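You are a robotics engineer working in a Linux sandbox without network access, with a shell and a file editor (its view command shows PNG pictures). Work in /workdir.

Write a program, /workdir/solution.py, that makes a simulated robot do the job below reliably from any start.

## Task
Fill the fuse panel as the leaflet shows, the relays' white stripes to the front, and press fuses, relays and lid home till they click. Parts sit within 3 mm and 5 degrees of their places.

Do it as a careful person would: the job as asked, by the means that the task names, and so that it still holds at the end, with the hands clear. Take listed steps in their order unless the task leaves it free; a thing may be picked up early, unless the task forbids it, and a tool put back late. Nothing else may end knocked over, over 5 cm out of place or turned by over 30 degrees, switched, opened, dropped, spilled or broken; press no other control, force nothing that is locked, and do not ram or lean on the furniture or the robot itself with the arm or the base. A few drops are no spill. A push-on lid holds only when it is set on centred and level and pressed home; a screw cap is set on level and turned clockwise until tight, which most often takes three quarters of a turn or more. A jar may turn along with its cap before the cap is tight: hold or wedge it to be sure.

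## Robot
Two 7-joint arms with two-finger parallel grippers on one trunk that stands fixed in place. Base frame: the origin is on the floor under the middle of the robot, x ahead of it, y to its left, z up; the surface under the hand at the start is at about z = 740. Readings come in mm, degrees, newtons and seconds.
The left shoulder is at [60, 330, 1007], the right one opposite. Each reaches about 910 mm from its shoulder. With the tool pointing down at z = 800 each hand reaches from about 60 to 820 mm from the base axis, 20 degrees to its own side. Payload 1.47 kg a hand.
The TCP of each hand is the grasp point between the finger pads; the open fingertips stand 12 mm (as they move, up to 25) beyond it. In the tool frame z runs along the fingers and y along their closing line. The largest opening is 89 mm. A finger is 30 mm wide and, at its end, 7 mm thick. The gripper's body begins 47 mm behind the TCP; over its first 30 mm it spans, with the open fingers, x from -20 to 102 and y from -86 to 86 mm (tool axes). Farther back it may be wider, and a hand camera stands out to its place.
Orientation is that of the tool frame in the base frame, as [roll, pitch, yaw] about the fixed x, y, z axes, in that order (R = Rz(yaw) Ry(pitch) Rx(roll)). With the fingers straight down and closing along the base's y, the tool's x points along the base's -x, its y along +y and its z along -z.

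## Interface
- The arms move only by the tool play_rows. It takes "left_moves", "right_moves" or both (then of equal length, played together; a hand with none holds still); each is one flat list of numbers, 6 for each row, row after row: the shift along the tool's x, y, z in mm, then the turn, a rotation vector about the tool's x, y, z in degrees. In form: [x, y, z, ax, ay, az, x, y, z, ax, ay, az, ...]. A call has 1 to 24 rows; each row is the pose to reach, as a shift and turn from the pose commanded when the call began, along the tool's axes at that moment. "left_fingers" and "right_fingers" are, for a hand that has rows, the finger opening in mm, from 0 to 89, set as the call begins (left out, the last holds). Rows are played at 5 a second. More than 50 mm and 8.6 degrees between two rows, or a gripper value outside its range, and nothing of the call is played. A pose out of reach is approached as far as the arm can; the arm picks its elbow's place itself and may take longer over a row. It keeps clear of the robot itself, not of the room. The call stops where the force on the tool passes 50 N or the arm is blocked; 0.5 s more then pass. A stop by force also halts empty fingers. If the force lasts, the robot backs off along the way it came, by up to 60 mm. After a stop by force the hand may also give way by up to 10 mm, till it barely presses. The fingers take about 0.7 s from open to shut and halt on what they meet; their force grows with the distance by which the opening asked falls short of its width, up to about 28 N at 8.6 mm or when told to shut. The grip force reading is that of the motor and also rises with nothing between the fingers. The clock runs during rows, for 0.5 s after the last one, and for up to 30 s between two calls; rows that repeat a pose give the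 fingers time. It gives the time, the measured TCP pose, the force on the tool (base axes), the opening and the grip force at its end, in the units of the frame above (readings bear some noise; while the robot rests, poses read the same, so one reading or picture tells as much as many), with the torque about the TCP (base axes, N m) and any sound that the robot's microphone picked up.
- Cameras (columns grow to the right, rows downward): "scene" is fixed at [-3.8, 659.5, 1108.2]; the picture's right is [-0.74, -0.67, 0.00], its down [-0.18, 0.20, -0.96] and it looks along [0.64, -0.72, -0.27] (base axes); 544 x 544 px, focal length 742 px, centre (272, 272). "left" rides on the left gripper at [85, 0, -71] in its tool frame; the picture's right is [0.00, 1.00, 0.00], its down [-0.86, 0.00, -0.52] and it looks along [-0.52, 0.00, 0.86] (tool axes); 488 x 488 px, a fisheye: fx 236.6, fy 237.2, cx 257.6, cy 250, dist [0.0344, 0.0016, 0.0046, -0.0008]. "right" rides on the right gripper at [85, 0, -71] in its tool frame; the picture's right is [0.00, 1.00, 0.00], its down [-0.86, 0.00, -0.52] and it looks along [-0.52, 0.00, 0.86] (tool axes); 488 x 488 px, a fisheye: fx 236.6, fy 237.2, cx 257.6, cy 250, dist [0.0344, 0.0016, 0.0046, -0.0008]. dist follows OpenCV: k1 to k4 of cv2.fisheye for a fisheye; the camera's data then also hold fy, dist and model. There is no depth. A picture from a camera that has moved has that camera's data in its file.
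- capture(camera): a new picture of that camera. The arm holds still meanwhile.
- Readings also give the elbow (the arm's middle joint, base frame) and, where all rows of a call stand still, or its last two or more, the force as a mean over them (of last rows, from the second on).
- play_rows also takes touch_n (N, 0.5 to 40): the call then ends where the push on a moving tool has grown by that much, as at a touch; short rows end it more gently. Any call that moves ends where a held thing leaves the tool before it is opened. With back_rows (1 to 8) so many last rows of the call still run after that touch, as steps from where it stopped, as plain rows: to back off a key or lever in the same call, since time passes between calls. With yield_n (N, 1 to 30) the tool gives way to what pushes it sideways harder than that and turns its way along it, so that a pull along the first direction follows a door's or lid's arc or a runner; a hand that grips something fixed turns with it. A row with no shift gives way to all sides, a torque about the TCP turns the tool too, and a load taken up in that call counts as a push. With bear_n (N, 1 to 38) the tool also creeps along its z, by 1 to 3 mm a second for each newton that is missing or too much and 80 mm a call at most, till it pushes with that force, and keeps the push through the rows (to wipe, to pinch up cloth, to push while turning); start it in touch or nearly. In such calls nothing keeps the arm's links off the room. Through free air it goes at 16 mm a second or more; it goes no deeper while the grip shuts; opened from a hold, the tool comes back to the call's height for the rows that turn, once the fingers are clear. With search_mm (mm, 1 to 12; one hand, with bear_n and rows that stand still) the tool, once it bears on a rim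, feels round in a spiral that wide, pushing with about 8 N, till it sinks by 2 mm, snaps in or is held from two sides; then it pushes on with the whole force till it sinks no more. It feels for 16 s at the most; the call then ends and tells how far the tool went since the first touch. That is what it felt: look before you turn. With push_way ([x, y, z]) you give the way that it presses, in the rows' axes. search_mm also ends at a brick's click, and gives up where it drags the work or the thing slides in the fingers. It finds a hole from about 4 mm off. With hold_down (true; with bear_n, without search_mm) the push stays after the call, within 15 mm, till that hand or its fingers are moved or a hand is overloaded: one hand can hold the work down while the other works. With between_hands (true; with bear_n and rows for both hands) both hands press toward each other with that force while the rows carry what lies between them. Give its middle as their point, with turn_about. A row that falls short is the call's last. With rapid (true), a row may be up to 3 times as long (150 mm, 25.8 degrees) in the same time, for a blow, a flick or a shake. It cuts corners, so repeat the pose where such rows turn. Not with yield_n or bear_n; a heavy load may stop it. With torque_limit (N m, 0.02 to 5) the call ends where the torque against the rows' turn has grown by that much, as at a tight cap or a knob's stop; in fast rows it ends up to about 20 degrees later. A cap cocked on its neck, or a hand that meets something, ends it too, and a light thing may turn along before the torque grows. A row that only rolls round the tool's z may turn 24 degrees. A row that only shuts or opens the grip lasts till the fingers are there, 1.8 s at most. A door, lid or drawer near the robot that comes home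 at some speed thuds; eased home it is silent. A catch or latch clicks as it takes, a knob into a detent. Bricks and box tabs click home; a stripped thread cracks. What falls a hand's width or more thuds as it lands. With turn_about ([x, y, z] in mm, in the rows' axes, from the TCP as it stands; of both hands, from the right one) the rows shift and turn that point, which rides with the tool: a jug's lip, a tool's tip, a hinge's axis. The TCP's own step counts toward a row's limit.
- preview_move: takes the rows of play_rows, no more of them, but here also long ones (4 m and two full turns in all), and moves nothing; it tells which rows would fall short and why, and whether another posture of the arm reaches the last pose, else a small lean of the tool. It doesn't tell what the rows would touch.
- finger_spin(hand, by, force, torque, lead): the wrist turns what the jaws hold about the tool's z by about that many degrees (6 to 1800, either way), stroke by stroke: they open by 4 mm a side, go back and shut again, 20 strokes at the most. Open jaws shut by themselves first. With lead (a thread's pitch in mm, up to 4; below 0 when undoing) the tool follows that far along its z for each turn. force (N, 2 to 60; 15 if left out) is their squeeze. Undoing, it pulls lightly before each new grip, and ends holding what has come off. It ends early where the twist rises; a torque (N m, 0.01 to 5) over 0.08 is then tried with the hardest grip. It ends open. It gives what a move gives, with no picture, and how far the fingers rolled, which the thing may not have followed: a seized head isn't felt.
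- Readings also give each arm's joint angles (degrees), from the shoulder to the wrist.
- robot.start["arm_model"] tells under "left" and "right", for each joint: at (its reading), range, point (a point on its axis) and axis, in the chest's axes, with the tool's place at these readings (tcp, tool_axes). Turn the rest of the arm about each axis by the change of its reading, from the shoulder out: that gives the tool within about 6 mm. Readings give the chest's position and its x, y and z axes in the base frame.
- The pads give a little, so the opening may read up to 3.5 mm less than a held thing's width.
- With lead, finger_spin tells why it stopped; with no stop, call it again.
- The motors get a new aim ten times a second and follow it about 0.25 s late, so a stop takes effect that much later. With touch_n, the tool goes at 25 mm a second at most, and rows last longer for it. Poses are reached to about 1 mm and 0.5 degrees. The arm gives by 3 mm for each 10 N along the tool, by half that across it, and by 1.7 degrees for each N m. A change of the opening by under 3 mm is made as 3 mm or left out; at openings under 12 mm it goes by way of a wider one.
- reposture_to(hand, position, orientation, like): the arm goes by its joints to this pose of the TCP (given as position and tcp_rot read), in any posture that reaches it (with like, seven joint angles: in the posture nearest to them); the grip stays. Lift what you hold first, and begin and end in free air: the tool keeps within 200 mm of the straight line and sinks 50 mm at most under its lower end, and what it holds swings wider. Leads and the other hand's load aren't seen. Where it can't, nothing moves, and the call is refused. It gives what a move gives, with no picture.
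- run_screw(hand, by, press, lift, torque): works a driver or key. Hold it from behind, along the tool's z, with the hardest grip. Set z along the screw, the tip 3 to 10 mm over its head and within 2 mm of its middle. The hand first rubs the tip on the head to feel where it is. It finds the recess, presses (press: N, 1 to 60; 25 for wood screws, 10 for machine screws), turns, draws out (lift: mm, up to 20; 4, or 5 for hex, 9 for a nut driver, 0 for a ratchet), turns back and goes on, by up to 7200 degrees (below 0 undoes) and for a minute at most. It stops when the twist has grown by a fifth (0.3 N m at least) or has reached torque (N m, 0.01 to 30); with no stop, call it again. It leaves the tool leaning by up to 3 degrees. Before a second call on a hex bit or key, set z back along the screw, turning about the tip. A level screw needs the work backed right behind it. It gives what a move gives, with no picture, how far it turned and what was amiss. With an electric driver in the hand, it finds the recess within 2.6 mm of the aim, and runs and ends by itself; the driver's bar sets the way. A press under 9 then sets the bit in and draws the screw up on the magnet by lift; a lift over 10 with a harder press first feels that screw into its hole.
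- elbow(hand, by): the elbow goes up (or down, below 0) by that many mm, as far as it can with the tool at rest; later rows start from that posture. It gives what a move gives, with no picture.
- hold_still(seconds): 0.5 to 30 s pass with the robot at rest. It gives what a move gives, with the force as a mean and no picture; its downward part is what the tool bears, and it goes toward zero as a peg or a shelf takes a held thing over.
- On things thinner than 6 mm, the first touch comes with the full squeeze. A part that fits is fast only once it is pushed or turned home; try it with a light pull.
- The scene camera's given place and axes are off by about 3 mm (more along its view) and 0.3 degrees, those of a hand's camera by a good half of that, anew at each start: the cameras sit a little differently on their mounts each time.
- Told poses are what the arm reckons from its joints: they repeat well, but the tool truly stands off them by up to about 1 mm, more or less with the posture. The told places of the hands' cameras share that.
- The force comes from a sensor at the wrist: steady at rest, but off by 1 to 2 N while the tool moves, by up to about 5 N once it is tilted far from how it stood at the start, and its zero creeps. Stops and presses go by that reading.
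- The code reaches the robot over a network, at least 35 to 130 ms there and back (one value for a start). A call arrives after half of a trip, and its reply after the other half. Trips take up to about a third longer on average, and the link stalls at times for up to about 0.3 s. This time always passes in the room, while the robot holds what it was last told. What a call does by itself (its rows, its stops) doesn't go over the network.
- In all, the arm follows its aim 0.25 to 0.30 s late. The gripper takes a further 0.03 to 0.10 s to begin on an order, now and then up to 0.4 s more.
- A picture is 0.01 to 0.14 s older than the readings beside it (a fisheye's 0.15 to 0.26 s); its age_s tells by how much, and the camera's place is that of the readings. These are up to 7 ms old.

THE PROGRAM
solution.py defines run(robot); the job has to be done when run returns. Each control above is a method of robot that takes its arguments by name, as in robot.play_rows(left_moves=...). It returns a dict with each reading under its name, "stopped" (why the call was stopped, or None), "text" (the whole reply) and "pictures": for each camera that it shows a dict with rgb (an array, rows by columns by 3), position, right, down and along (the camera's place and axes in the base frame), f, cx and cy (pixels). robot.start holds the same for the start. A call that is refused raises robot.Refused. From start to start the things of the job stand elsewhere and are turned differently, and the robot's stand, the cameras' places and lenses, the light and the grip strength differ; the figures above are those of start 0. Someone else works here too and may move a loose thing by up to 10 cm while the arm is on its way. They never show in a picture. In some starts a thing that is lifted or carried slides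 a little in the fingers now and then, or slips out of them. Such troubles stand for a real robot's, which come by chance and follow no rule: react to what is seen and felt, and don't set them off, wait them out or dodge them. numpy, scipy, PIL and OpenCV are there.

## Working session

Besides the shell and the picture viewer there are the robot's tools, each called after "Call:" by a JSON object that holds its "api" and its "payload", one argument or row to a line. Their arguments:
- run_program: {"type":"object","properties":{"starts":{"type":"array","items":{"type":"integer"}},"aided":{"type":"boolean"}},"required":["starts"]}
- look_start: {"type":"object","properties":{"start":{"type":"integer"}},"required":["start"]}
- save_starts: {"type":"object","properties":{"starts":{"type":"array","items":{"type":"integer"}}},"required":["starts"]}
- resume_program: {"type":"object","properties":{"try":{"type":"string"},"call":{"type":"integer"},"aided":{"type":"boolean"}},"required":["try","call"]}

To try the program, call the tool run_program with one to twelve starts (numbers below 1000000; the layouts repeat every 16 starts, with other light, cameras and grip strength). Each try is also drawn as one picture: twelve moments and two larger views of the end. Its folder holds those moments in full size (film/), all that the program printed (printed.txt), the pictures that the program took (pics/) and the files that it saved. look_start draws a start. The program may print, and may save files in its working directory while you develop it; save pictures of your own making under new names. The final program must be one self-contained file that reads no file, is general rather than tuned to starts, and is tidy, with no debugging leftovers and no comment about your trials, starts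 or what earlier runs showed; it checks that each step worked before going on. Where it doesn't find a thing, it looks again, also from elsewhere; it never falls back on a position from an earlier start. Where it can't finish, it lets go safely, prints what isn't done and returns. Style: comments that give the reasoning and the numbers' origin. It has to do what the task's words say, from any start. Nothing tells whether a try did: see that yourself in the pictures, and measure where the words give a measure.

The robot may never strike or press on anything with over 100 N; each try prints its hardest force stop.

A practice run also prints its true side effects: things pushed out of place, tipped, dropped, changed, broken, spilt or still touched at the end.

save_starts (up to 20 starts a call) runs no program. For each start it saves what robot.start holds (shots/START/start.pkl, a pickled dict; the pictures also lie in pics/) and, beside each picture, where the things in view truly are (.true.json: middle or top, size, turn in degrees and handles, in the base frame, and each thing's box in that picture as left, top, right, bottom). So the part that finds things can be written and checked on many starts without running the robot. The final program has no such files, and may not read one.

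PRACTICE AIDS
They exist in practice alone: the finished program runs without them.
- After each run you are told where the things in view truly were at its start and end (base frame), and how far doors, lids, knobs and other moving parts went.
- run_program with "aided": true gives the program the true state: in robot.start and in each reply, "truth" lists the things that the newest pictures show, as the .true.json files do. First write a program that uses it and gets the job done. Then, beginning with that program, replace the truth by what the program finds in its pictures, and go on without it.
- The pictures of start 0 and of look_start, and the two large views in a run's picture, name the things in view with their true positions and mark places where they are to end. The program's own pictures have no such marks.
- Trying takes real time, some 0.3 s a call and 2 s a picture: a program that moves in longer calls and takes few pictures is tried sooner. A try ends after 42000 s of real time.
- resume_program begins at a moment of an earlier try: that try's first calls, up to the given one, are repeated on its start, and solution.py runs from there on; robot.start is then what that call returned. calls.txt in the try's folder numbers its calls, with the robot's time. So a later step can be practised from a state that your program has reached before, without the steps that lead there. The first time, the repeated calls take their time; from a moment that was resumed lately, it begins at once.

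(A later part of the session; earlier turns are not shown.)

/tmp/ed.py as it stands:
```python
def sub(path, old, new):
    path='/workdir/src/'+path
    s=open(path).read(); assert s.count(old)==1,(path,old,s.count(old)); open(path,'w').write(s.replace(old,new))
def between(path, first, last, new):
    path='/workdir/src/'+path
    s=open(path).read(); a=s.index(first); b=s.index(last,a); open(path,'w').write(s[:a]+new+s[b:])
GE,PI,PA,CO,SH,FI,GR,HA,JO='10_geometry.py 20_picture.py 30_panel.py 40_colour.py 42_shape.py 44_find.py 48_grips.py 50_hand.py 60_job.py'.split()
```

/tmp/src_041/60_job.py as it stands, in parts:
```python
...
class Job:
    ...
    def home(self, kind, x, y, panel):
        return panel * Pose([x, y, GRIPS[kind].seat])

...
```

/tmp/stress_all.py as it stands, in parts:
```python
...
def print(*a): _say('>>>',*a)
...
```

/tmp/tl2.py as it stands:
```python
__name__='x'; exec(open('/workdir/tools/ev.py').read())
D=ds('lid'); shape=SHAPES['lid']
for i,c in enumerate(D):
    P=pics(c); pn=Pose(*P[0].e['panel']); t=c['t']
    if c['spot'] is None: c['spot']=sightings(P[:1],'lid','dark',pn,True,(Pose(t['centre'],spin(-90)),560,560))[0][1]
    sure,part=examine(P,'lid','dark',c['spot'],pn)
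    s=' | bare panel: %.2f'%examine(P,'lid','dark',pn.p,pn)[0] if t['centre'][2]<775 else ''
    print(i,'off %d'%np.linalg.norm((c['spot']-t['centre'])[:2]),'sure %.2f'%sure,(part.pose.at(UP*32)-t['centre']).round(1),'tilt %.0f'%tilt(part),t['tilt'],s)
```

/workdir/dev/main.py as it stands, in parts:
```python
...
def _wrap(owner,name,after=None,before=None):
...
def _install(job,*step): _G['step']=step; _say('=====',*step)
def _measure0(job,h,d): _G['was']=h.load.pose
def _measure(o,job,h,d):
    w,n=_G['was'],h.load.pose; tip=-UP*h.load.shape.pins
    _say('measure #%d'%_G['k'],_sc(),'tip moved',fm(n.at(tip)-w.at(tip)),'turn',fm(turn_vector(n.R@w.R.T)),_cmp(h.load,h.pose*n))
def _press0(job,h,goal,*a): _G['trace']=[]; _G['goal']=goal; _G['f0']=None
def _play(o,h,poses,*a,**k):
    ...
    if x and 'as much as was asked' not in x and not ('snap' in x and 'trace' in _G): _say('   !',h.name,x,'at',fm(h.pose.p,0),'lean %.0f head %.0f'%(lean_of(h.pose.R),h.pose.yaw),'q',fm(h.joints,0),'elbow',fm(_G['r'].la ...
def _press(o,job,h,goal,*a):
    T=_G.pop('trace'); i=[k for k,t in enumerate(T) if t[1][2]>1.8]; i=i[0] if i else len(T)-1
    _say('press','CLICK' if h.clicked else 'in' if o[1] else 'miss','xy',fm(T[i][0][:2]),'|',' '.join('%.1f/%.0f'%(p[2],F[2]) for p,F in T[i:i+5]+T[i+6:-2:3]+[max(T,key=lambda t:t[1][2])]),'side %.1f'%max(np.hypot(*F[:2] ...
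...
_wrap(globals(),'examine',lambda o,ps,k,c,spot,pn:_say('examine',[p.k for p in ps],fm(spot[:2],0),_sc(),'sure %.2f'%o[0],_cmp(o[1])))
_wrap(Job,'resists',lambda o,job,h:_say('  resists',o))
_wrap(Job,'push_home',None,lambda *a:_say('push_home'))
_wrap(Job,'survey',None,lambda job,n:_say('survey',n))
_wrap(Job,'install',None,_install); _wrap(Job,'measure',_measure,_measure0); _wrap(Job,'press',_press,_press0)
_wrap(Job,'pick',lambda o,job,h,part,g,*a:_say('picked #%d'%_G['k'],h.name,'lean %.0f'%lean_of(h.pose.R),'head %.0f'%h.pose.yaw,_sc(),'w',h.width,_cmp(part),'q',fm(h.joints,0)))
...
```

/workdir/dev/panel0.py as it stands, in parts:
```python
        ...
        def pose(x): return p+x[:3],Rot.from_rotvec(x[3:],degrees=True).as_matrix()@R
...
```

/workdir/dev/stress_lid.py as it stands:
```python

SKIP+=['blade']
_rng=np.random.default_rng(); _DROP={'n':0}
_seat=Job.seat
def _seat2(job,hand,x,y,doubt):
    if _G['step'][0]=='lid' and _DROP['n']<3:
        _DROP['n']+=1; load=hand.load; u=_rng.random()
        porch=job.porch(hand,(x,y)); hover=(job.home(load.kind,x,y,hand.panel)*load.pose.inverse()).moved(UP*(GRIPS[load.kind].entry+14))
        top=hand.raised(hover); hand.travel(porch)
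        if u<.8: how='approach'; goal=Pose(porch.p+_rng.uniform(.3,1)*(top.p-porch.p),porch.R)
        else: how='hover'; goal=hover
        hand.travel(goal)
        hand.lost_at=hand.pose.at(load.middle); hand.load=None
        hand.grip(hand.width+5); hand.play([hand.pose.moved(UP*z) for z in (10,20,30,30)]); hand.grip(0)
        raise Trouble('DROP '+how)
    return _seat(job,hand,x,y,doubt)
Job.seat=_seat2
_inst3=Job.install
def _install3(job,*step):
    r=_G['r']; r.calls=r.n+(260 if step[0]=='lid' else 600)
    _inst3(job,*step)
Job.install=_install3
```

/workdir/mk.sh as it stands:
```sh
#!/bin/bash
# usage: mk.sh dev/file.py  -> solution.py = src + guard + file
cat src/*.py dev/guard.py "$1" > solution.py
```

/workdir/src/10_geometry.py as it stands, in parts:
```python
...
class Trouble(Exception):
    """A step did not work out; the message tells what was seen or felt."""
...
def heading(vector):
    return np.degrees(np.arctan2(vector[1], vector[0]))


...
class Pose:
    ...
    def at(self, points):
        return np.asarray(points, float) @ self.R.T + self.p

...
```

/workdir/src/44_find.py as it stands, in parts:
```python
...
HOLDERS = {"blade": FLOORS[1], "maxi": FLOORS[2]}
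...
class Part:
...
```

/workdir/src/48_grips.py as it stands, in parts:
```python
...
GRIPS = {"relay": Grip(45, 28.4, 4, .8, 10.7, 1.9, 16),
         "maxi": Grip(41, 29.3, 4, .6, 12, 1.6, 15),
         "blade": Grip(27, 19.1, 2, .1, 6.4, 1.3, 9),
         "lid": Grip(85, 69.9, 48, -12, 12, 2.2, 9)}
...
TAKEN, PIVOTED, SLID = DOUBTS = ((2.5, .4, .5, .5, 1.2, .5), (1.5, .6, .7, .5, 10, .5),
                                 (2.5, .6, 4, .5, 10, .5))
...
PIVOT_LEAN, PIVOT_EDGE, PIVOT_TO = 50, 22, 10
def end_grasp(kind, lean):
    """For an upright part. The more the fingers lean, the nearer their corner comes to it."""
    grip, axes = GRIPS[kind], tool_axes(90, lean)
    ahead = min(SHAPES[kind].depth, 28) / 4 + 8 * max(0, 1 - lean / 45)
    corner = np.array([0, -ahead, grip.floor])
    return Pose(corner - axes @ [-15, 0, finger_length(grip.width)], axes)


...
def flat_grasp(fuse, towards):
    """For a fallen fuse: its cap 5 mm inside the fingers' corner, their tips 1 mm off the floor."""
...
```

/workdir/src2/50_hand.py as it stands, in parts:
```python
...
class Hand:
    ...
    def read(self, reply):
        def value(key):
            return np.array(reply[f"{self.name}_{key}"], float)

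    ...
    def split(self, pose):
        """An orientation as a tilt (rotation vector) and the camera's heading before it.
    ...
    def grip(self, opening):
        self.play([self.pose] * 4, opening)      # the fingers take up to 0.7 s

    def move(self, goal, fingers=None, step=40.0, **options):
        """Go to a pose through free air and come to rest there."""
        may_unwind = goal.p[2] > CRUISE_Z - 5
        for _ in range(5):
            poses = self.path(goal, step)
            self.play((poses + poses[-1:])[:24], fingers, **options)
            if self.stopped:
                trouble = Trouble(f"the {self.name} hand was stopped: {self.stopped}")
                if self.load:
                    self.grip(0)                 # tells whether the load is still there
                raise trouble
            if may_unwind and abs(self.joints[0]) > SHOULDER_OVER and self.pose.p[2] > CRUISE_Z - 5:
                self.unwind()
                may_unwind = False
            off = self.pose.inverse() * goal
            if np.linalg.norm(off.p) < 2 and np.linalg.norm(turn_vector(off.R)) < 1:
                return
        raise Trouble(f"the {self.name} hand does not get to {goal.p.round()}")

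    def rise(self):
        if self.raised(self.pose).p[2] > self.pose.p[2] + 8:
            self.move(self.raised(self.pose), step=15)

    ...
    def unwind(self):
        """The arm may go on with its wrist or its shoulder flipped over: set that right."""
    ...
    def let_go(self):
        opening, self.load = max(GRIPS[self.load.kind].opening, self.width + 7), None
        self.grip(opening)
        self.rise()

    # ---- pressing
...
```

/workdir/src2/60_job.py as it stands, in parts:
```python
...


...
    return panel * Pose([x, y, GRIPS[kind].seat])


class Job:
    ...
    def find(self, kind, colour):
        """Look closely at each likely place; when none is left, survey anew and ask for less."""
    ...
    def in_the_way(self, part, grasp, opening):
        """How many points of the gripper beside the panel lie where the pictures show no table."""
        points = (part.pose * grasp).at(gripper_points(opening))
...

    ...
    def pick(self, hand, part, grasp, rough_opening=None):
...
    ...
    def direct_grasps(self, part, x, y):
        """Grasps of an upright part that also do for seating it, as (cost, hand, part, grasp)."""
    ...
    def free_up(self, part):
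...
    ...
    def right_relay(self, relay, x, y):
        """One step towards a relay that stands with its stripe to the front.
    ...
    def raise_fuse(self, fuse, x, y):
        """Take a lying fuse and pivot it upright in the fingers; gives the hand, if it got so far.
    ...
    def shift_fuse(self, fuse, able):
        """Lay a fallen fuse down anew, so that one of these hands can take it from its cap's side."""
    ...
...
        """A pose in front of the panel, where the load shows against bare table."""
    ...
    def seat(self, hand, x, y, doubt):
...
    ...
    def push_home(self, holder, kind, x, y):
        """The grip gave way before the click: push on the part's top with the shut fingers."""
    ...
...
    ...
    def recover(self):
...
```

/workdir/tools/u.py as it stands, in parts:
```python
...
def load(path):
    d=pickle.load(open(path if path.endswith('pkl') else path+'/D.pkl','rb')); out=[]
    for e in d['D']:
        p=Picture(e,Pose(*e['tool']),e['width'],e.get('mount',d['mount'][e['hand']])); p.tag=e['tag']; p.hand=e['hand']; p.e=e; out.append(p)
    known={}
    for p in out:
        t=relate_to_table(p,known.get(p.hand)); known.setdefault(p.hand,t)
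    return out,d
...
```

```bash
            down = 2.5 if touch is None and off[2] > entry + 5 else 1.7      # 1.7 mm adds 2 N
            self.play([self.pose.moved([*sideways, -down])])
        if not self.stopped:                     # take the push off the way it came on
            self.nudge([*-.8 * yielded, .85 * force[2] / STIFFNESS])
        for _ in range(3):
            force = self.force - self.tare
            if force[2] < 2.5:
                break
            self.play([self.pose.moved([*GIVE * force[:2], .7 * force[2] / STIFFNESS])])
        return touch, inside

    def resisted(self):
        """After a press: whether the load holds out against a pull of about 3 N."""
        self.nudge(UP * ((self.force - self.tare)[2] + 3.5) / STIFFNESS)
        pull = -(self.force - self.tare)[2]
        self.nudge(-UP * max(pull, 0) / STIFFNESS)
        return pull > 1.3

    # ---- seeing

    def picture(self):
        # A picture is 0.2 s old, and the arm still creeps by half a mm after a move.
        self.call("hold_still", seconds=.5)
        data = self.robot.capture(camera=self.name)["pictures"][self.name]
        picture = Picture(data, self.pose, self.width, self.mount)
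        table = relate_to_table(picture, self.table)
        self.table = table if self.table is None else self.table
        if self.empty is not None:
            discount_panel(picture, self.panel, self.empty)
        return picture

    def view(self, target, height, aside=0, beyond=0, swing=0, lean=16):
        """A pose with the camera so far above a target, to its left and beyond it; or None.

        The fingers hide what lies more than 27 degrees behind the tool's axis, so where the
        arm needs a greater lean to get there, the camera looks from the near side.
        What lies near the shoulder is seen from farther beyond it.
        """
        towards = heading(target - self.shoulder) + swing
        leans = sorted(range(0, 57, 4), key=lambda angle: abs(angle - lean))
        for least, further, tried in product((260, 150), (0, 35, 70), leans):
            axes = tool_axes(towards, tried)
            ahead = min(beyond + further, height * np.tan(np.radians(20 - tried)))
            pose = Pose(target + spin(towards) @ [ahead, aside, height] - axes @ CAMERA, axes)
            pose = pose.moved(UP * max(0, CLEAR_Z + 32 - pose.p[2]))
            if self.reaches(pose, least):
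                return pose
        return None

    def calibrate(self, pictures):
        """Find the camera mount's error and the panel's pose; tells whether that worked.

        The panel has to lie alike in all these close pictures. And the fingers have to show
        where they are, for a load is centred between them.
        """
        seen = [(picture, fit_panel(picture, self.panel)) for picture in pictures]
        seen = [(picture, picture.pose.inverse() * pose) for picture, pose in seen if pose]
        if len(seen) < 3:
            return False
        column = np.median([picture.finger_column() for picture in pictures + self.overview])

        def misfit(x):
            # Weights: a mount is good to 3 mm and 0.25 degrees, a told pose to 0.5 and 0.15.
            errors = [x[:3] / 3, x[3:6] / .25]
            for picture, local in seen:
                picture.remount(x[:6])
                pose = picture.pose * local
                fingers = picture.project(picture.tool.at([15, 0, finger_length(0) - 3.5]))
                errors += [(pose.p - [x[6], x[7], PANEL_Z]) / .5,
                           turn_vector(pose.R @ spin(-x[8])) / .15, [(fingers[0] - column) / .3]]
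            return np.concatenate(errors)

        x = least_squares(misfit, [0] * 6 + [*self.panel.p[:2], self.panel.yaw], loss="soft_l1").x
        self.mount, self.panel = x[:6], Pose([x[6], x[7], PANEL_Z], spin(x[8]))
        for picture in pictures + self.overview:
            picture.remount(self.mount)
        self.empty = np.median([panel_top(picture, self.panel)[0] for picture in pictures], 0)
        for picture in self.overview:
            discount_panel(picture, self.panel, self.empty)
        return True

    def measure(self, doubt):
        """See how the load sits in the fingers now: it can slide and pivot between the pads.

        One camera tells distance and pitch poorly, so the grasp tells those as long as that fits.
        """
        load, pictures = self.load, [self.picture()]
        expected, axes = self.pose * load.pose, spin(self.pose.yaw)
        colour = load.colour if load.colour in HUES else "shaded"
        for spread in DOUBTS[DOUBTS.index(doubt):]:
            pose, scores = search(load.shape, pictures, colour, expected, spread, axes)
            if WEIGHTS @ scores > (.8 if spread is SLID else 1.5):       # a good fit scores 2 to 3
                pose = refine(load.shape, pictures, pose, expected, spread, axes)
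                load.pose = self.pose.inverse() * pose
                return
E
python3 - <<'E'
p='/workdir/src2/50_hand.py'; s=open(p).read()
s=s.replace('''CRUISE_Z = CLEAR_Z + 50                    # a relay's pins hang 42 mm below the TCP
''','''CRUISE_Z = CLEAR_Z + 50                    # a relay's pins hang 42 mm below the TCP, the lid 72
PUSH_N = 42.0                              # fits take up to about 35 N, and a call stops at 50
STIFFNESS = 1.15                           # N/mm, as read when the arm pushes down
GIVE = .27                                 # mm/N: a sideways step that takes a force off
''')
open(p,'w').write(s)
E
cat > 60_job.py <<'E'


# ---------------------------------------------------------------------- the job

# Where to try next after a miss, in a part's hops: most often it is off to the back
# or front, because one camera tells a held part's distance least well.
HOPS = ((0, 0), (0, 1), (0, -1), (1, 0), (-1, 0), (0, 2), (0, -2),
        (1, 1), (-1, -1), (1, -1), (-1, 1))


def cheapest(options):
    """Of options that begin with their cost, the rest of the cheapest; None if there are none."""
    best = min(options, key=lambda option: option[0], default=None)
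    return best and best[1:]


def nearest(hands, place):
    return min(hands, key=lambda hand: distance(place, hand.shoulder))


def home_of(kind, x, y, panel):
    return panel * Pose([x, y, GRIPS[kind].seat])


class Job:
    def __init__(self, robot):
        self.hands = [Hand(robot, "right"), Hand(robot, "left")]
        self.panel = None
        self.seated = []         # the parts that are home
        self.failed = []         # the fingertips' places in attempts to take the part in work
        self.lead = None         # where the part in work was last seen or let go

    @property
    def overview(self):
        return [picture for hand in self.hands for picture in hand.overview]

    @property
    def solids(self):
        return self.seated + fixtures(self.panel)

    def only(self, hand):
        """Make room for one hand."""
        for other in self.hands:
            if other is not hand:
                other.park()
        return hand

    # ---- looking

    def look(self, hand, views):
        """Pictures from those views that there are, with the seated parts blanked out."""
        pictures = []
        for view in filter(None, views):
            self.only(hand)
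            with suppress(Trouble):              # a picture from a little elsewhere does as well
                hand.travel(view, 0)
            pictures.append(hand.picture())
            for part in self.seated:
                pictures[-1].hide(part.hull(2))
        return pictures

    def survey(self, number):
        """Picture the workplace: at first from high up, then from lower and from other places."""
        for hand in self.hands:
            if number == 0:
                spots = [(610, y) for y in ((-450, -150) if hand.side < 0 else (250, 50))]
            else:
                across = (-560, -380, -200) if hand.side < 0 else (330, 150, -30)
                spots = [(x, y + 45 * (number - 1))
                         for x, way in ((360, 1), (520, -1), (720, 1)) for y in across[::way]]
            height = 250 if number else 330
            views = [hand.view(np.array([*spot, TABLE_Z]), height) for spot in spots]
            hand.overview = self.look(hand, views)

    def look_round(self, hand, part):
        """New pictures of the table in front of a hand, to tell where there is room."""
        middle = np.clip(part.middle[1], -350, 120)
        return self.look(hand, [hand.view(np.array([530, middle + y, TABLE_Z]), 300, lean=4)
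                                for y in (-130, 130)])

    def prepare(self):
        """Find the panel, and let each hand learn its camera's mount on it."""
        for number in range(3):
            self.survey(number)
            score, self.panel = max(map(search_panel, self.overview), key=lambda found: found[0])
            if score > .35 and all(self.calibrate(hand) for hand in self.hands[::-1]):
                return
        raise Trouble("the panel is nowhere to be seen")

    def calibrate(self, hand):
        # Swinging and leaning the camera sets its mount's error apart from the panel's place.
        hand.panel = self.panel
        views = [hand.view(self.panel.p, 185, swing=swing, lean=lean)
                 for swing, lean in ((-45, 16), (0, 38), (0, 4), (45, 16))]
        done = hand.calibrate(self.look(hand, views))
        self.panel = hand.panel
        return done

    def find(self, kind, colour):
        """Look closely at each likely place; when none is left, survey anew and ask for less."""
        for number in range(4):
            if number:
                self.survey(number)
            places = [] if self.lead is None else [self.lead]
            if number or not places:
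                seen = sightings(self.overview, kind, colour, self.panel, number > 0)
                places += [place for _, place in seen]
            best, least = None, .5 - .12 * number
            finds = (found for place in places for found in self.inspect(kind, colour, place))
            for sure, part in finds:
                # What could not be taken time and again is perhaps something else: it has to wait.
                if sure > least and self.misses(part) < number + (10 if sure > .9 else 2):
                    best, least = part, sure
                if least > .7:
                    break
            if best:
                self.lead = best.middle
                return best
        raise Hopeless("it is nowhere to be seen")

    def misses(self, part):
        """How often the fingers went for this place in vain."""
        return sum(distance(tips.mean(0)[:2], part.middle[:2]) < 30 for tips in self.failed)

    def inspect(self, kind, colour, place):
        """Yield what parts of this sort lie at or near a place, each seen from several sides."""
        # The area takes in a part that has been moved by 100 mm or has bounced away.
        height, size = (230, 560) if kind == "lid" else (180, 320)
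        hands = [hand for hand in self.hands if hand.view(place, height)]
        if not hands:
            return
        hand = nearest(hands, place)
        wide = self.look(hand, [hand.view(place, height)])
        area = Pose(place, spin(-90)), size, size
        spots = sightings(wide, kind, colour, self.panel, True, area)
        spots.sort(key=lambda spot: distance(spot[1], place) / 300 - spot[0])
        for _, spot in spots[:2]:
            # A top may glare and a side be lettered, so look at it from two sides too.
            above, low, aside = hand.view(spot, height), height - 15, 80 * hand.side
            beside = hand.view(spot, low, aside) or hand.view(spot, low, -aside)
            if distance(spot[:2], hand.shoulder[:2]) < 560:
                lengthwise = hand.view(spot, low, beyond=70, lean=0)
            else:
                lengthwise = hand.view(spot, low, beyond=-90)
            if above and beside:
                first = wide if distance(spot[:2], place[:2]) < 50 else self.look(hand, [above])
                pictures = first + self.look(hand, [beside, lengthwise])
                yield examine(pictures, kind, colour, spot, self.panel)

    # ---- taking and setting down

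    def hindrance(self, part, grasp, opening):
        """10 for each point of the gripper in something solid, 5 for each like attempt in vain."""
        tool = part.pose * grasp
        points, tips = tool.at(gripper_points(opening)), tool.at(fingertips(opening))
        return (10 * sum(solid.contains(points).sum() for solid in self.solids)
                + 5 * sum(distance(tips[:, None], old).min(1).max() < 9 for old in self.failed))

    def in_the_way(self, part, grasp, opening):
        """How many points of the gripper beside the panel lie where the pictures show no table."""
        points = (part.pose * grasp).at(gripper_points(opening))
        return blocked(points[~over(self.panel, points, 0)], part.pictures)

    def can_take(self, hand, part, grasp):
        return (hand.can_work_at(part.pose * grasp)
                and self.hindrance(part, grasp, GRIPS[part.kind].opening) < 10)

    def approach(self, hand, part, grasp, opening):
        """Bring the open fingers round a part, to 3 mm above the grasp, which is given back.

        The part may have been moved meanwhile, so go in gently and look once more.
        """
        found_anew = self.misses(part) > 0
        self.failed.append((part.pose * grasp).at(fingertips(opening)))
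        self.only(hand).travel(hand.raised(part.pose * grasp), opening)
        for corrections_left in (2, 1, 0):
            goal = part.pose * grasp
            if hand.feel_down(hand.pose.p[2] - goal.p[2] - 3, 5, 4):
                raise Trouble("the fingers met something on the way down")
            sight = np.linspace(part.middle, hand.pose.at(CAMERA), 40)[1:]
            if not corrections_left or any(solid.contains(sight).any() for solid in self.solids):
                break
            pictures = [hand.picture()]
            pose, scores = search(part.shape, pictures, part.colour, part.pose, SEEN)
            # White turns grey in the hand's shade, so it shows by its edges alone.
            faded = part.colour in HUES and colour_share(part, pictures, part.colour) < .1
            if WEIGHTS @ scores < .75 or faded:
                if found_anew:                   # so it merely shows badly from here
                    break
                raise Trouble("it is no longer where it was seen")
            part.pose = refine(part.shape, pictures, pose, part.pose, SEEN)
            off = goal.inverse() * (part.pose * grasp)
            if abs(off.p[0]) < 2 and abs(off.p[1]) < 1.5 and abs(turn_vector(off.R)).max() < 4:
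                break
            hand.move(hand.pose.moved(UP * 35), step=15)
            hand.move((part.pose * grasp).moved(UP * 38))
        return goal

    def pick(self, hand, part, grasp, rough_opening=None):
        """Take a part and lift it. Only in a proper grasp is it known how wide it has to read."""
        grip = GRIPS[part.kind]
        goal = self.approach(hand, part, grasp, rough_opening or grip.opening)
        if part.kind in HOLDERS and not part.upright:
            # A fallen fuse is so thin that the fingers have to feel for its floor.
            hand.feel_down(8, 1.5, 3)
            hand.nudge(UP * 1.2)
        else:
            hand.nudge(UP * (goal.p[2] - hand.pose.p[2]))
        for picture in self.overview:
            picture.hide(part.hull(5))
        hand.grip(0)
        if hand.width < 2.5 if rough_opening else abs(hand.width - grip.width) > 2.5:
            raise Trouble(f"the fingers shut to {hand.width:.1f} mm")
        hand.least_width, self.failed = 2 if rough_opening else grip.width - 5, []
        # The pads centre the part between them and square it up.
        hand.load = part.placed(hand.pose.inverse().at(part.middle) * [1, 0, 1], grasp.R.T)
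        # Slowly at first, so that a fuse leaves its holder behind.
        hand.play([hand.pose.moved(UP * rise) for rise in (2, 5, 9, 14, 20, 28)])

    def put_down(self, hand, spot, axes):
        """Set the load down on the table with the tool's axes as given, and let go."""
        load = hand.load
        goal = Pose([*(spot[:2] - (axes @ load.middle)[:2]), 0], axes)
        lowest = goal.at(np.vstack([load.hull(0), fingertips(hand.width)]))[:, 2].min()
        hand.travel(goal.moved(UP * (TABLE_Z + 40 - lowest)))
        start = hand.pose.p[2]
        touched = hand.feel_down(30, 5, 4) or hand.feel_down(33, 1.4, 3)
        if not touched or start - hand.pose.p[2] < 22:       # it may have slid down by 18 mm
            raise Trouble("the table is not where it should be set down")
        self.lead = hand.pose.at(load.middle)
        hand.let_go()

    def free_spot(self, near, pictures, choices):
        """The nearest spot on the table and a choice, for which all poses are in reach and clear.

        choices(spot) yields (choice, [(hand, tool pose, opening), ...]).
        """
        spots = [np.array([x, y, TABLE_Z])
                 for x in range(430, 640, 35) for y in range(-540, 330, 35)]
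        room, tight = grid(70, 70, 10).reshape(-1, 3) + 12 * UP, []
        for spot in sorted(spots, key=lambda spot: distance(spot, near)):
            if blocked(room + spot, pictures):
                continue
            for choice, poses in choices(spot):
                if all(hand.can_work_at(pose) for hand, pose, _ in poses):
                    count = sum(blocked(pose.at(gripper_points(opening)), pictures)
                                for _, pose, opening in poses)
                    if count == 0:
                        return spot, choice
                    if count <= 8:               # so few are mostly stains or shadows
                        tight.append((count, spot, choice))
        if not tight:
            raise Trouble("there is no free place on the table to turn it")
        return cheapest(tight)

    def set_aside(self, hand, near, pictures):
        """Set the load down in the open. A fuse is tilted so that it settles on its flat side."""
        if hand.load.kind in HOLDERS:
            tilts = [tool_axes(0, lean) @ turn([roll, 0, 0])
                     for lean, roll in ((0, 0), (20, 0), (45, 0), (0, 30), (0, -30))]
            tilt = max(tilts, key=lambda axes: abs(axes[2] @ hand.load.pose.R[:, 1]))
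        else:
            tilt = tool_axes(0, np.clip(lean_of(hand.pose.R), 0, 55))

        def choices(spot):
            axes = spin(heading(spot - hand.shoulder)) @ tilt
            yield axes, [(hand, Pose(spot + 30 * UP, axes), hand.width + 12)]

        self.put_down(hand, *self.free_spot(near, pictures, choices))

    # ---- setting a part right

    def direct_grasps(self, part, x, y):
        """Grasps of an upright part that also do for seating it, as (cost, hand, part, grasp)."""
        home = home_of(part.kind, x, y, self.panel)
        # Fuses and lid fit either way round; a relay's stripe has to come to the front.
        for hand, angle in product(self.hands, (0,) if part.kind == "relay" else (0, 180)):
            same = part.placed(part.middle, part.pose.R @ spin(angle))
            for lean in LEANS:
                grasp = end_grasp(part.kind, lean)
                if hand.can_work_at(home * grasp) and self.can_take(hand, same, grasp):
                    _, camera, outward = hand.split(same.pose * grasp)
                    far = distance(same.middle, hand.shoulder)
                    yield lean + abs(camera - outward) / 20 + far / 50, hand, same, grasp
                    break

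    def free_up(self, part):
        """Bring a part into the open, when it is too close to something or too far to grasp well."""
        best = cheapest(
            (3 * self.hindrance(part, grasp, opening) + self.in_the_way(part, grasp, opening)
             + awkwardness + distance(part.middle, hand.shoulder) / 200, hand, grasp, opening)
            for awkwardness, grasp, opening in rough_grasps(part)
            for hand in self.hands if hand.can_work_at(part.pose * grasp))
        if not best:
            raise Hopeless("no hand reaches it")
        hand, grasp, opening = best
        pictures = self.look_round(hand, part)
        self.pick(hand, part, grasp, opening)
        self.set_aside(hand, part.middle, pictures)
        hand.unwind()

    def right_relay(self, relay, x, y):
        """One step towards a relay that stands with its stripe to the front.

        Taken at one lean and set down at another, it is tipped by a quarter turn. Where it
        lies wrong for that, or stands already, it is only set down with another heading.
        """
        opening, rise = GRIPS["relay"].opening, relay.pose.R[2, 2]
        sideways = rise ** 2 < .5
        across = heading(relay.pose.R[:, 2 if sideways else 1])
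        angles = (0, 180) if sideways else (0, 90, 180, 270)     # pins must not come between the pads
        grasps = [(hand, relay_grasp(relay, across + angle, lean), angle, lean)
                  for hand, angle, lean in product(self.hands, angles, (TIP_FROM, 5, 15, 25, 35))]
        grasps = [option for option in grasps if self.can_take(option[0], relay, option[1])]
        plain = [option for option in grasps if option[3] != TIP_FROM]
        if not plain:
            return self.free_up(relay)
        handiest = nearest([option[0] for option in grasps], relay.middle)
        relay.pictures += self.look_round(handiest, relay)
        tipping = [(hand, grasp, angle, lean) for hand, grasp, angle, lean in grasps
                   if lean == TIP_FROM and rise < .5 and not (sideways and angle)
                   and not self.in_the_way(relay, grasp, opening)]
        hand, grasp, lean = cheapest(
            (5 * self.in_the_way(relay, grasp, opening) + abs(lean) / 3 + 5 * (hand is not handiest),
             hand, grasp, lean) for hand, grasp, _, lean in tipping or plain)

        def choices(spot):
            """Ways to set it down from which its next step can be made."""
            outward = heading(spot - hand.shoulder)
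            for swing in (0, 30, -30, 60, -60) + (() if tipping else (90, -90, 120, -120)):
                axes = tool_axes(outward + swing, TIP_TO if tipping else lean)
                turned = axes @ grasp.R.T
                stands = turned[2, 2] > .5
                after = relay.placed(spot + UP * (24.6 if stands else 13.7), turned)
                poses = [(hand, after.pose * grasp, opening)]
                if not tipping and not stands:
                    towards = heading(turned[:, 2]) if sideways else outward + swing
                    poses += [(hand, after.pose * relay_grasp(after, towards, TIP_FROM), opening)]
                if tipping or not stands or any(self.direct_grasps(after, x, y)):
                    yield axes, poses

        spot, axes = self.free_spot(relay.middle, relay.pictures, choices)
        self.pick(hand, relay, grasp)
        self.put_down(hand, spot, axes)
        hand.unwind()

    def raise_fuse(self, fuse, x, y):
        """Take a lying fuse and pivot it upright in the fingers; gives the hand, if it got so far.

        No lean of the tool turns it by a full quarter with the fingers clear of the panel. So
        its blades are drawn over the back edge of a seated relay, and it turns between the pads.
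        """
        upright, grasp = end_grasp(fuse.kind, PIVOT_TO), flat_grasp(fuse, heading(fuse.pose.R[:, 2]))
        seating = home_of(fuse.kind, x, y, self.panel) * upright
        able = [hand for hand in self.hands if hand.can_work_at(seating)]
        takers = [hand for hand in able if self.can_take(hand, fuse, grasp)]
        if not takers:
            self.shift_fuse(fuse, able)
            return None
        hand = nearest(takers, fuse.middle)
        self.pick(hand, fuse, grasp)

        shape, relay = fuse.shape, SHAPES["relay"]
        edge = (home_of("relay", *SOCKETS[1][2:], hand.panel)
                * Pose([0, relay.depth / 2, relay.height]))
        # The cap's way, behind and above that edge: the blades meet it 5 mm up from their tips.
        length = shape.height + shape.pins - 1.2
        before, after = np.radians([90 - PIVOT_LEAN, PIVOT_LEAN - PIVOT_EDGE])
        low = length * np.cos(before) - 5
        way = [(length * np.sin(before) + 4, low), (2, low + .15 * length),
               (-length * np.sin(after) - 3, length * np.cos(after) - .5)]
        axes, to_cap = tool_axes(self.panel.yaw + 90, PIVOT_LEAN), UP * (shape.height - 1.5)
        cap = hand.load.pose.at(to_cap)
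        poses = [Pose(edge.at([0, back, up]) - axes @ cap, axes) for back, up in way]
        hand.travel(poses[0])
        for pose in poses[1:]:
            hand.move(pose, step=3)
        hand.rise()
        hand.load.pose = Pose(cap - upright.R.T @ to_cap, upright.R.T)
        return hand

    def shift_fuse(self, fuse, able):
        """Lay a fallen fuse down anew, so that one of these hands can take it from its cap's side."""
        across = heading(fuse.pose.R[:, 2])
        grasps = [flat_grasp(fuse, across + angle) for angle in (0, 180)]
        best = cheapest((distance(fuse.middle, hand.shoulder), hand, grasp)
                        for hand in self.hands for grasp in grasps
                        if self.can_take(hand, fuse, grasp))
        if not best:
            return self.free_up(fuse)
        hand, grasp = best
        opening = GRIPS[fuse.kind].opening

        def choices(spot):
            for towards, taker in product(range(-120, 121, 30), able):
                after = fuse.placed(spot + UP * fuse.shape.depth / 2, spin(towards + 90) @ LYING)
                setting, taking = after.pose * grasp, after.pose * flat_grasp(after, towards)
                yield setting.R, [(hand, setting, opening), (taker, taking, opening)]

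        spot, axes = self.free_spot(fuse.middle, self.look_round(hand, fuse), choices)
        self.pick(hand, fuse, grasp)
        self.put_down(hand, spot, axes)
        hand.unwind()

    # ---- seating

    def porch(self, hand, x):
        """A pose in front of the panel, where the load shows against bare table."""
        load, options = hand.load, []
        for aside, y in product((0, -60, 60, -120, 120), (-150, -200)):
            pose = hand.raised(self.panel * Pose([x + aside, y, 0]) * load.pose.inverse())
            eye, corners = pose.at(CAMERA), pose.at(load.hull(6))
            behind = eye + (corners - eye) * (TABLE_Z + 15 - eye[2]) / (corners[:, 2:] - eye[2])
            options.append(((not hand.reaches(pose), blocked(behind, self.overview)), pose))
        return cheapest(options)[0]

    def seat(self, hand, x, y, doubt):
        """Bring the load to its socket and press it home; after misses, measure it anew."""
        load, grip = hand.load, GRIPS[hand.load.kind]
        for presses in (4, 7, len(HOPS), len(HOPS)):
            hand.travel(self.porch(hand, x))
            hand.measure(doubt)
            home = home_of(load.kind, x, y, hand.panel)
            hover = (home * load.pose.inverse()).moved(UP * (grip.entry + 14))
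            if not (-8 < lean_of(hover.R) < 60 and hand.reaches(hover, slack=12)):
                raise Trouble("it has turned in the fingers")
            hand.travel(hover)
            # Seen from here, socket and load share the errors of the arm and of the camera.
            seen = load.kind != "lid" and fit_panel(hand.picture(), hand.panel)
            if seen:
                home = Pose(home_of(load.kind, x, y, seen).p, home.R)
            doubt = self.feel_way_in(hand, home, presses)
            if doubt is None:
                self.lead = home.at(load.shape.middle)
                hand.let_go()
                if not hand.clicked:
                    self.push_home(hand, load.kind, x, y)
                self.seated.append(Part(load.kind, load.colour, home))
                return
        raise Trouble("it does not find its way in")

    def feel_way_in(self, hand, home, presses):
        """Press the load down at its home, then round it. None when it is in; else what to doubt."""
        load, grip = hand.load, GRIPS[hand.load.kind]
        hops, start = list(HOPS), grip.entry + 11
        for number in range(presses):
            goal = home * Pose([*np.multiply(hops.pop(0), grip.hop), 0]) * load.pose.inverse()
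            touch, inside = hand.press(goal, start, grip.entry, grip.probe)
            # A fuse that isn't in would fall over when it is let go.
            if hand.clicked or inside and (load.kind not in HOLDERS or hand.resisted()):
                return None
            hand.nudge(UP * (goal.p[2] + start - hand.pose.p[2]))
            # A miss tells the load's height, and with that its distance from the camera.
            error, start = (-6 if touch is None else touch) - grip.entry, grip.entry + 5
            if inside or abs(error) > 5:
                return SLID
            if abs(error) > 1.2 and load.kind != "lid":
                sight = load.pose.p - CAMERA
                load.pose = load.pose.moved(sight * error / -(hand.pose.R @ sight)[2])
                hops = hops if number else list(HOPS)
        return PIVOTED

    def push_home(self, holder, kind, x, y):
        """The grip gave way before the click: push on the part's top with the shut fingers."""
        def goal(hand, lean):
            # Their lowest corner is ahead of a narrow top, so the far one clears the relays.
            height = SHAPES[kind].height + 19 * (kind == "lid")      # with its handle
            top = home_of(kind, x, y, hand.panel).at(UP * height)
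            axes = tool_axes(self.panel.yaw + 90, lean)
            return Pose(top - axes @ [-14 if kind == "relay" else -8, 0, finger_length(0)], axes)

        best = cheapest((lean + 12 * (hand is not holder), hand, goal(hand, lean))
                        for hand, lean in product(self.hands, (2, 6) + LEANS)
                        if hand.can_work_at(goal(hand, lean)))
        if best:
            hand, pose = best
            start = GRIPS[kind].entry + 6
            self.only(hand).travel(pose.moved(UP * start), 0)
            for _ in range(2):
                hand.press(pose, start, 3)
                if hand.clicked:
                    return hand.rise()
        raise Trouble("it does not click home")

    # ---- one part, from wherever it is to its place

    def advance(self, kind, colour, x, y):
        """Find the part and do the next thing that it needs; tells whether it is home now."""
        part, hand = self.find(kind, colour), None
        direct = (part.upright or kind == "lid") and cheapest(self.direct_grasps(part, x, y))
        if direct:
            hand, part, grasp = direct
            self.pick(hand, part, grasp)
        elif kind == "lid":
            raise Hopeless("no hand gets a grip on its handle")
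        elif kind == "relay" and not part.askew:
            self.right_relay(part, x, y)
        elif kind in HOLDERS and part.flat:
            hand = self.raise_fuse(part, x, y)
        else:
            self.free_up(part)
        if hand:
            self.seat(hand, x, y, TAKEN if direct else PIVOTED)
        return hand is not None

    def install(self, kind, colour, x, y):
        self.lead, self.failed = None, []
        for _ in range(20):
            try:
                if self.advance(kind, colour, x, y):
                    return
            except Hopeless:
                raise
            except Trouble as trouble:
                print(f"{colour} {kind}: {trouble}")
                self.recover()
        raise Trouble("too many attempts went wrong")

    def recover(self):
        """No load in the hands, and the fingers clear of everything."""
        for hand in self.hands:
            for attempt in range(4):
                try:
                    if hand.load and attempt < 3:
                        self.set_aside(hand, hand.pose.p - [60 * attempt, 0, 0], self.overview)
                    if hand.lost_at is not None:
                        self.lead, hand.lost_at = np.append(hand.lost_at[:2], TABLE_Z + 20), None
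                    elif hand.load or hand.pose.p[2] < CRUISE_Z - 20 and hand.width > 5:
                        hand.load = None
                        hand.grip(min(hand.width + 8, 89))
                    hand.park()
                    break
                except Trouble as trouble:
                    print(f"While clearing the {hand.name} hand: {trouble}")


def run(robot):
    job = Job(robot)
    steps = SOCKETS + [("lid", "dark", 0, 0)]
    try:
        job.prepare()
        while steps:
            job.install(*steps[0])
            steps.pop(0)
    except Trouble as trouble:
        left = ", ".join(f"{colour} {kind}" for kind, colour, *_ in steps)
        print(f"Stopped: {trouble}. Not fitted: {left}.")
    job.recover()
E
awk 'length>100{print FILENAME": "FNR": "length}' *.py; cat /tmp/ev_before.txt | tail -3
```

```text
60_job.py: 288: 101
60_job.py: 311: 102
60_job.py: 324: 101
60_job.py: 353: 101
60_job.py: 383: 102
60_job.py: 443: 101
[(0.8, array([-2.,  0.])), (0.17, array([ 7., 75.])), (0.16, array([ -51., -112.])), (0.13, array([-90., 147.]))]
bad 5 of 42 167s
bad 0 of 60 214s
```

```bash
cd /workdir && cat > /tmp/e4.py <<'E'
exec(open('/tmp/ed.py').read().replace('/workdir/src/','/workdir/src2/'))
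sub(JO,'"""Bring a part into the open, when it is too close to something or too far to grasp well."""','"""Bring a part into the open, when it is too close to something or too far for its grasp."""'.replace('too close to something or too far for its grasp','hemmed in or too far for its proper grasp'))
sub(JO,"angles = (0, 180) if sideways else (0, 90, 180, 270)     # pins must not come between the pads","angles = (0, 180) if sideways else (0, 90, 180, 270)     # no pins between the pads")
sub(JO,'''            (5 * self.in_the_way(relay, grasp, opening) + abs(lean) / 3 + 5 * (hand is not handiest),
             hand, grasp, lean) for hand, grasp, _, lean in tipping or plain)''','''            (self.in_the_way(relay, grasp, opening) + abs(lean) / 15 + (hand is not handiest),
             hand, grasp, lean) for hand, grasp, _, lean in tipping or plain)''')
sub(JO,'''        upright, grasp = end_grasp(fuse.kind, PIVOT_TO), flat_grasp(fuse, heading(fuse.pose.R[:, 2]))
''','''        grasp = flat_grasp(fuse, heading(fuse.pose.R[:, 2]))
        upright = end_grasp(fuse.kind, PIVOT_TO)
''')
sub(JO,'"""Lay a fallen fuse down anew, so that one of these hands can take it from its cap\'s side."""','"""Lay a fallen fuse down anew, so that an able hand can take it from its cap\'s side."""')
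sub(JO,'"""Press the load down at its home, then round it. None when it is in; else what to doubt."""','"""Press the load down at its home, then round it. Gives what to doubt; None if it is in."""'.replace('then round it. Gives what to doubt; None if it is in.','then round it; gives None if it is in, else a doubt.'))
sub(JO,'''                self.lead = home.at(load.shape.middle)
                hand.let_go()
                if not hand.clicked:
                    self.push_home(hand, load.kind, x, y)
                self.seated.append(Part(load.kind, load.colour, home))
                return
''','''                if not hand.clicked:
                    self.lead = home.at(load.shape.middle)
                    hand.let_go()
                    hand = self.push_home(hand, load.kind, x, y)
                self.seated.append(Part(load.kind, load.colour, home))
                hand.let_go()
                return hand.unwind()
''')
sub(JO,'''        """The grip gave way before the click: push on the part's top with the shut fingers."""''','''        """The grip gave way before the click: push with shut fingers; gives the hand that did."""''')
sub(JO,'''                if hand.clicked:
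                    return hand.rise()
''','''                if hand.clicked:
                    return hand
''')
sub(HA,'''        opening, self.load = max(GRIPS[self.load.kind].opening, self.width + 7), None
        self.grip(opening)
        self.rise()
''','''        if self.load:
            opening, self.load = max(GRIPS[self.load.kind].opening, self.width + 7), None
            self.grip(opening)
        self.rise()
''')
between(JO,"    def advance(self","    def recover(self",'''    def advance(self, kind, colour, x, y):
        """Find the part and do the next thing that it needs."""
        part = self.find(kind, colour)
        direct = (part.upright or kind == "lid") and cheapest(self.direct_grasps(part, x, y))
        if direct:
            hand, part, grasp = direct
            self.pick(hand, part, grasp)
            self.seat(hand, x, y, TAKEN)
        elif kind == "lid":
            self.failed = []                     # it has no other grasp, so allow that one anew
            raise Trouble("no hand gets a grip on its handle")
        elif kind == "relay" and not part.askew:
            self.right_relay(part, x, y)
        elif kind in HOLDERS and part.flat:
            self.raise_fuse(part, x, y)
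        else:
            self.free_up(part)

    def install(self, kind, colour, x, y):
        self.lead, self.failed, before = None, [], len(self.seated)
        for _ in range(20):                      # an upturned relay alone needs up to five
            try:
                self.advance(kind, colour, x, y)
            except Hopeless:
                raise
            except Trouble as trouble:
                print(f"{colour} {kind}: {trouble}")
                self.recover()
            if len(self.seated) > before:
                return
        raise Trouble("too many attempts went wrong")

''')
sub(JO,'''"""Take a lying fuse and pivot it upright in the fingers; gives the hand, if it got so far.''','''"""Take a lying fuse, pivot it upright in the fingers and seat it.''')
sub(JO,'''            self.shift_fuse(fuse, able)
            return None
''','''            return self.shift_fuse(fuse, able)
''')
sub(JO,'''upright.R.T @ to_cap, upright.R.T)
        return hand
''','''upright.R.T @ to_cap, upright.R.T)
        self.seat(hand, x, y, PIVOTED)
''')
E
python3 /tmp/e4.py; awk 'length>100{print FILENAME": "FNR": "length}' src2/*.py; cat /tmp/bash_jobs.1000/9c318eb57dda/rc; tail -4 /tmp/ev_before.txt
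```

```text
[(0.73, array([  2., -20.])), (0.53, array([-22., 121.])), (0.13, array([ -66., -121.]))]
[(0.8, array([-2.,  0.])), (0.17, array([ 7., 75.])), (0.16, array([ -51., -112.])), (0.13, array([-90., 147.]))]
bad 5 of 42 167s
bad 0 of 60 214scat: /tmp/bash_jobs.1000/9c318eb57dda/rc: No such file or directory
```

```bash
cd /workdir && ps aux | grep ev.py | grep -v grep | head -3; rm -r src && mv src2 src && sed -i 's/LEAFLET\b/SOCKETS/g' tools/*.py dev/stress*.py && python3 - <<'E'
import re
p='/workdir/dev/main.py'; s=open(p).read()
s=s.replace("def _measure0(job,h,d)","def _measure0(h,d)").replace("def _measure(o,job,h,d)","def _measure(o,h,d)")
s=s.replace("def _press0(job,h,goal,*a)","def _press0(h,goal,*a)").replace("def _press(o,job,h,goal,*a)","def _press(o,h,goal,*a)")
s=s.replace("_wrap(Job,'resists',lambda o,job,h:","_wrap(Hand,'resisted',lambda o,h:")
s=s.replace("_wrap(Job,'measure',_measure,_measure0); _wrap(Job,'press',_press,_press0)","_wrap(Hand,'measure',_measure,_measure0); _wrap(Hand,'press',_press,_press0); _wrap(Hand,'read',lambda o,h,reply:setattr(h,'text',reply['text']))")
open(p,'w').write(s)
for p in ('/workdir/dev/stress.py','/workdir/dev/stress_lid.py'):
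    s=open(p).read()
    s=s.replace("job.porch(hand,(x,y))","job.porch(hand,x)").replace("job.home(","home_of(")
    open(p,'w').write(s)
E
cat dev/stress.py; ./mk.sh dev/main.py && python3 - <<'E'
import ast,builtins,glob,collections
src=''.join(open(f).read() for f in sorted(glob.glob('/workdir/src/*.py')))
tree=ast.parse(src)
names=collections.Counter(n.id for n in ast.walk(tree) if isinstance(n,ast.Name) and isinstance(n.ctx,ast.Load))
attrs=collections.Counter(n.attr for n in ast.walk(tree) if isinstance(n,ast.Attribute) and isinstance(n.ctx,ast.Load))
stored={n.id for n in ast.walk(tree) if isinstance(n,ast.Name) and isinstance(n.ctx,ast.Store)}|{a.arg for n in ast.walk(tree) if isinstance(n,ast.arguments) for a in n.args+[n.vararg,n.kwarg] if a}
defs={n.name for n in ast.walk(tree) if isinstance(n,(ast.FunctionDef,ast.ClassDef))}
print('unused defs',[d for d in defs if not names[d] and not attrs[d] and not d.startswith('__')])
print('unused names',[d for d in stored if not names[d]])
print('undefined',[n for n in names if n not in stored|defs and not hasattr(builtins,n)])
sattr={n.attr for n in ast.walk(tree) if isinstance(n,ast.Attribute) and isinstance(n.ctx,ast.Store)}
print('unused attrs',[a for a in sattr if not attrs[a]])
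own=collections.Counter(n.attr for n in ast.walk(tree) if isinstance(n,ast.Attribute) and isinstance(n.value,ast.Name) and n.value.id in('self','hand','job','part','picture','load','shape','fuse','relay'))
print('undefined attrs',[a for a in own if a not in sattr|defs])
print(len(src.split('\n')))
E
```

```text
# ---- stress: let go of some parts once near the panel
_rng=np.random.default_rng(); _DROP={}
_seat=Job.seat
def _seat2(job,hand,x,y,doubt):
    step=_G['step']
    if step[0]!='lid' and not _DROP.get(step) and (step[0]!='blade' or _rng.random()<.45):
        _DROP[step]=True; load=hand.load; u=_rng.random()
        porch=job.porch(hand,x); hover=(home_of(load.kind,x,y,hand.panel)*load.pose.inverse()).moved(UP*(GRIPS[load.kind].entry+14))
        top=hand.raised(hover)
        if u<.7: how='approach'; goal=Pose(porch.p+_rng.uniform(.35,1)*(top.p-porch.p),porch.R)
        elif u<.85: how='hover'; goal=hover
        else: how='lift'; goal=hand.pose.moved(UP*_rng.uniform(0,30))
        hand.travel(goal)
        hand.lost_at=hand.pose.at(load.middle); hand.load=None
        hand.grip(hand.width+5); hand.play([hand.pose.moved(UP*z) for z in (10,20,30,30)]); hand.grip(0)
        raise Trouble('DROP '+how)
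    _DROP[step]=True
    return _seat(job,hand,x,y,doubt)
Job.seat=_seat2
_inst3=Job.install
def _install3(job,*step):
    r=_G['r']; r.calls=r.n+650
    _inst3(job,*step)
Job.install=_install3
def run(robot):
    _G['r']=Guard(robot,7000,4200); t0=time.time()
    try: _run(_G['r'])
    except BaseException: _say(traceback.format_exc()[-700:]); raise
    finally: _say('end real %.0f'%(time.time()-t0),'pictures',_G.get('k'),'step',_G.get('step'))
unused defs ['run']
unused names ['_']
undefined ['namedtuple', 'np', 'least_squares', 'cv2', 'product', 'refusal', 'Rotation', 'suppress']
unused attrs []
undefined attrs []
1808
```

```bash
cd /workdir && python3 tools/ev.py usual 0,5,10,32,40 | cut -c1-160; python3 tools/ev.py odd 1,7,15,33,34,39 | cut -c1-160; python3 /tmp/tl2.py 2>&1 | head -7; tail -5 /tmp/ev_before.txt
```

```text
0 t10 grey relay sure 1.00 pn [  91. -119.  -12.] tilt 0 true 0 759.0 err [ 0.1  0.9 -0.9] 
5 t11 white blade sure 1.00 pn [-123. -140.  -16.] tilt 0 true 0 757.0 err [-0.5  0.5 -0.1] 
10 t14 red blade sure 1.00 pn [-311.  -42.  -15.] tilt 0 true 0 757.0 err [-1.4  0.5  0.8] 
32 103 blue maxi sure 1.00 pn [-228.   39.   -6.] tilt 0 true 0 764.0 err [-2.8 -2.8  0. ] 
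40 106 blue blade sure 1.00 pn [-243. -171.  -16.] tilt 0 true 0 757.0 err [-1.  -0.  -0.2] 
bad 1 of 5 18s
1 t10 green maxi sure 1.00 pn [  93. -127.  -26.] tilt 180 true 180 757.0 err [ 0.2  1.  -0.8] 
7 200 yellow blade sure 1.00 pn [-107.  -97.  -28.] tilt 92 true 90 750.0 err [ 0.6 -0.3 -1.4] 
15 202 yellow blade sure 1.00 pn [ 19. -25.   2.] tilt 90 true 90 779.0 err [ 0.5  0.4 -0.5] 
33 207 orange blade sure 1.00 pn [-245.  -74.  -16.] tilt 0 true 180 764.0 err [-0.1  0.4 -7.7] 
34 207 orange blade sure 0.00 pn [ -53. -122.  -29.] tilt 0 true 180 750.0 err [-0.   0.8 -6.5] 
[(0.91, array([-2., -2.])), (0.13, array([  31., -121.])), (0.12, array([ -29., -101.]))]
39 201 black relay sure 1.00 pn [ -1. -32.  21.] tilt 0 true 0 795.0 err [ 2.  -0.5 -4.1] 
bad 3 of 6 23s
0 off 22 sure 1.00 [-0.1  0.2  0.1] tilt 0 0  | bare panel: 0.00
1 off 22 sure 1.00 [-0.1  0.1  0. ] tilt 0 0  | bare panel: 0.00
2 off 17 sure 1.00 [-0.   0.3  0.3] tilt 0 0  | bare panel: 0.00
3 off 22 sure 1.00 [-0.   0.2  0.1] tilt 0 0  | bare panel: 0.00
4 off 11 sure 1.00 [-0.2  0.8  0. ] tilt 0 0  | bare panel: 0.00
5 off 17 sure 1.00 [-0.4  0.3 -0.3] tilt 19 19 
6 off 284 sure 0.00 [-297.3  101.2    7.9] tilt 0 19 
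52 203 orange blade sure 0.19 pn [-232.   86.  -17.] tilt 90 
66 204 green relay sure 1.00 pn [150. -84. -23.] tilt 180 
78 205 black relay sure 0.27 pn [-93. -48.  22.] tilt 180 
79 205 black relay sure 0.30 pn [-94.  44.  20.] tilt 180 
bad 18 of 100 339s
```

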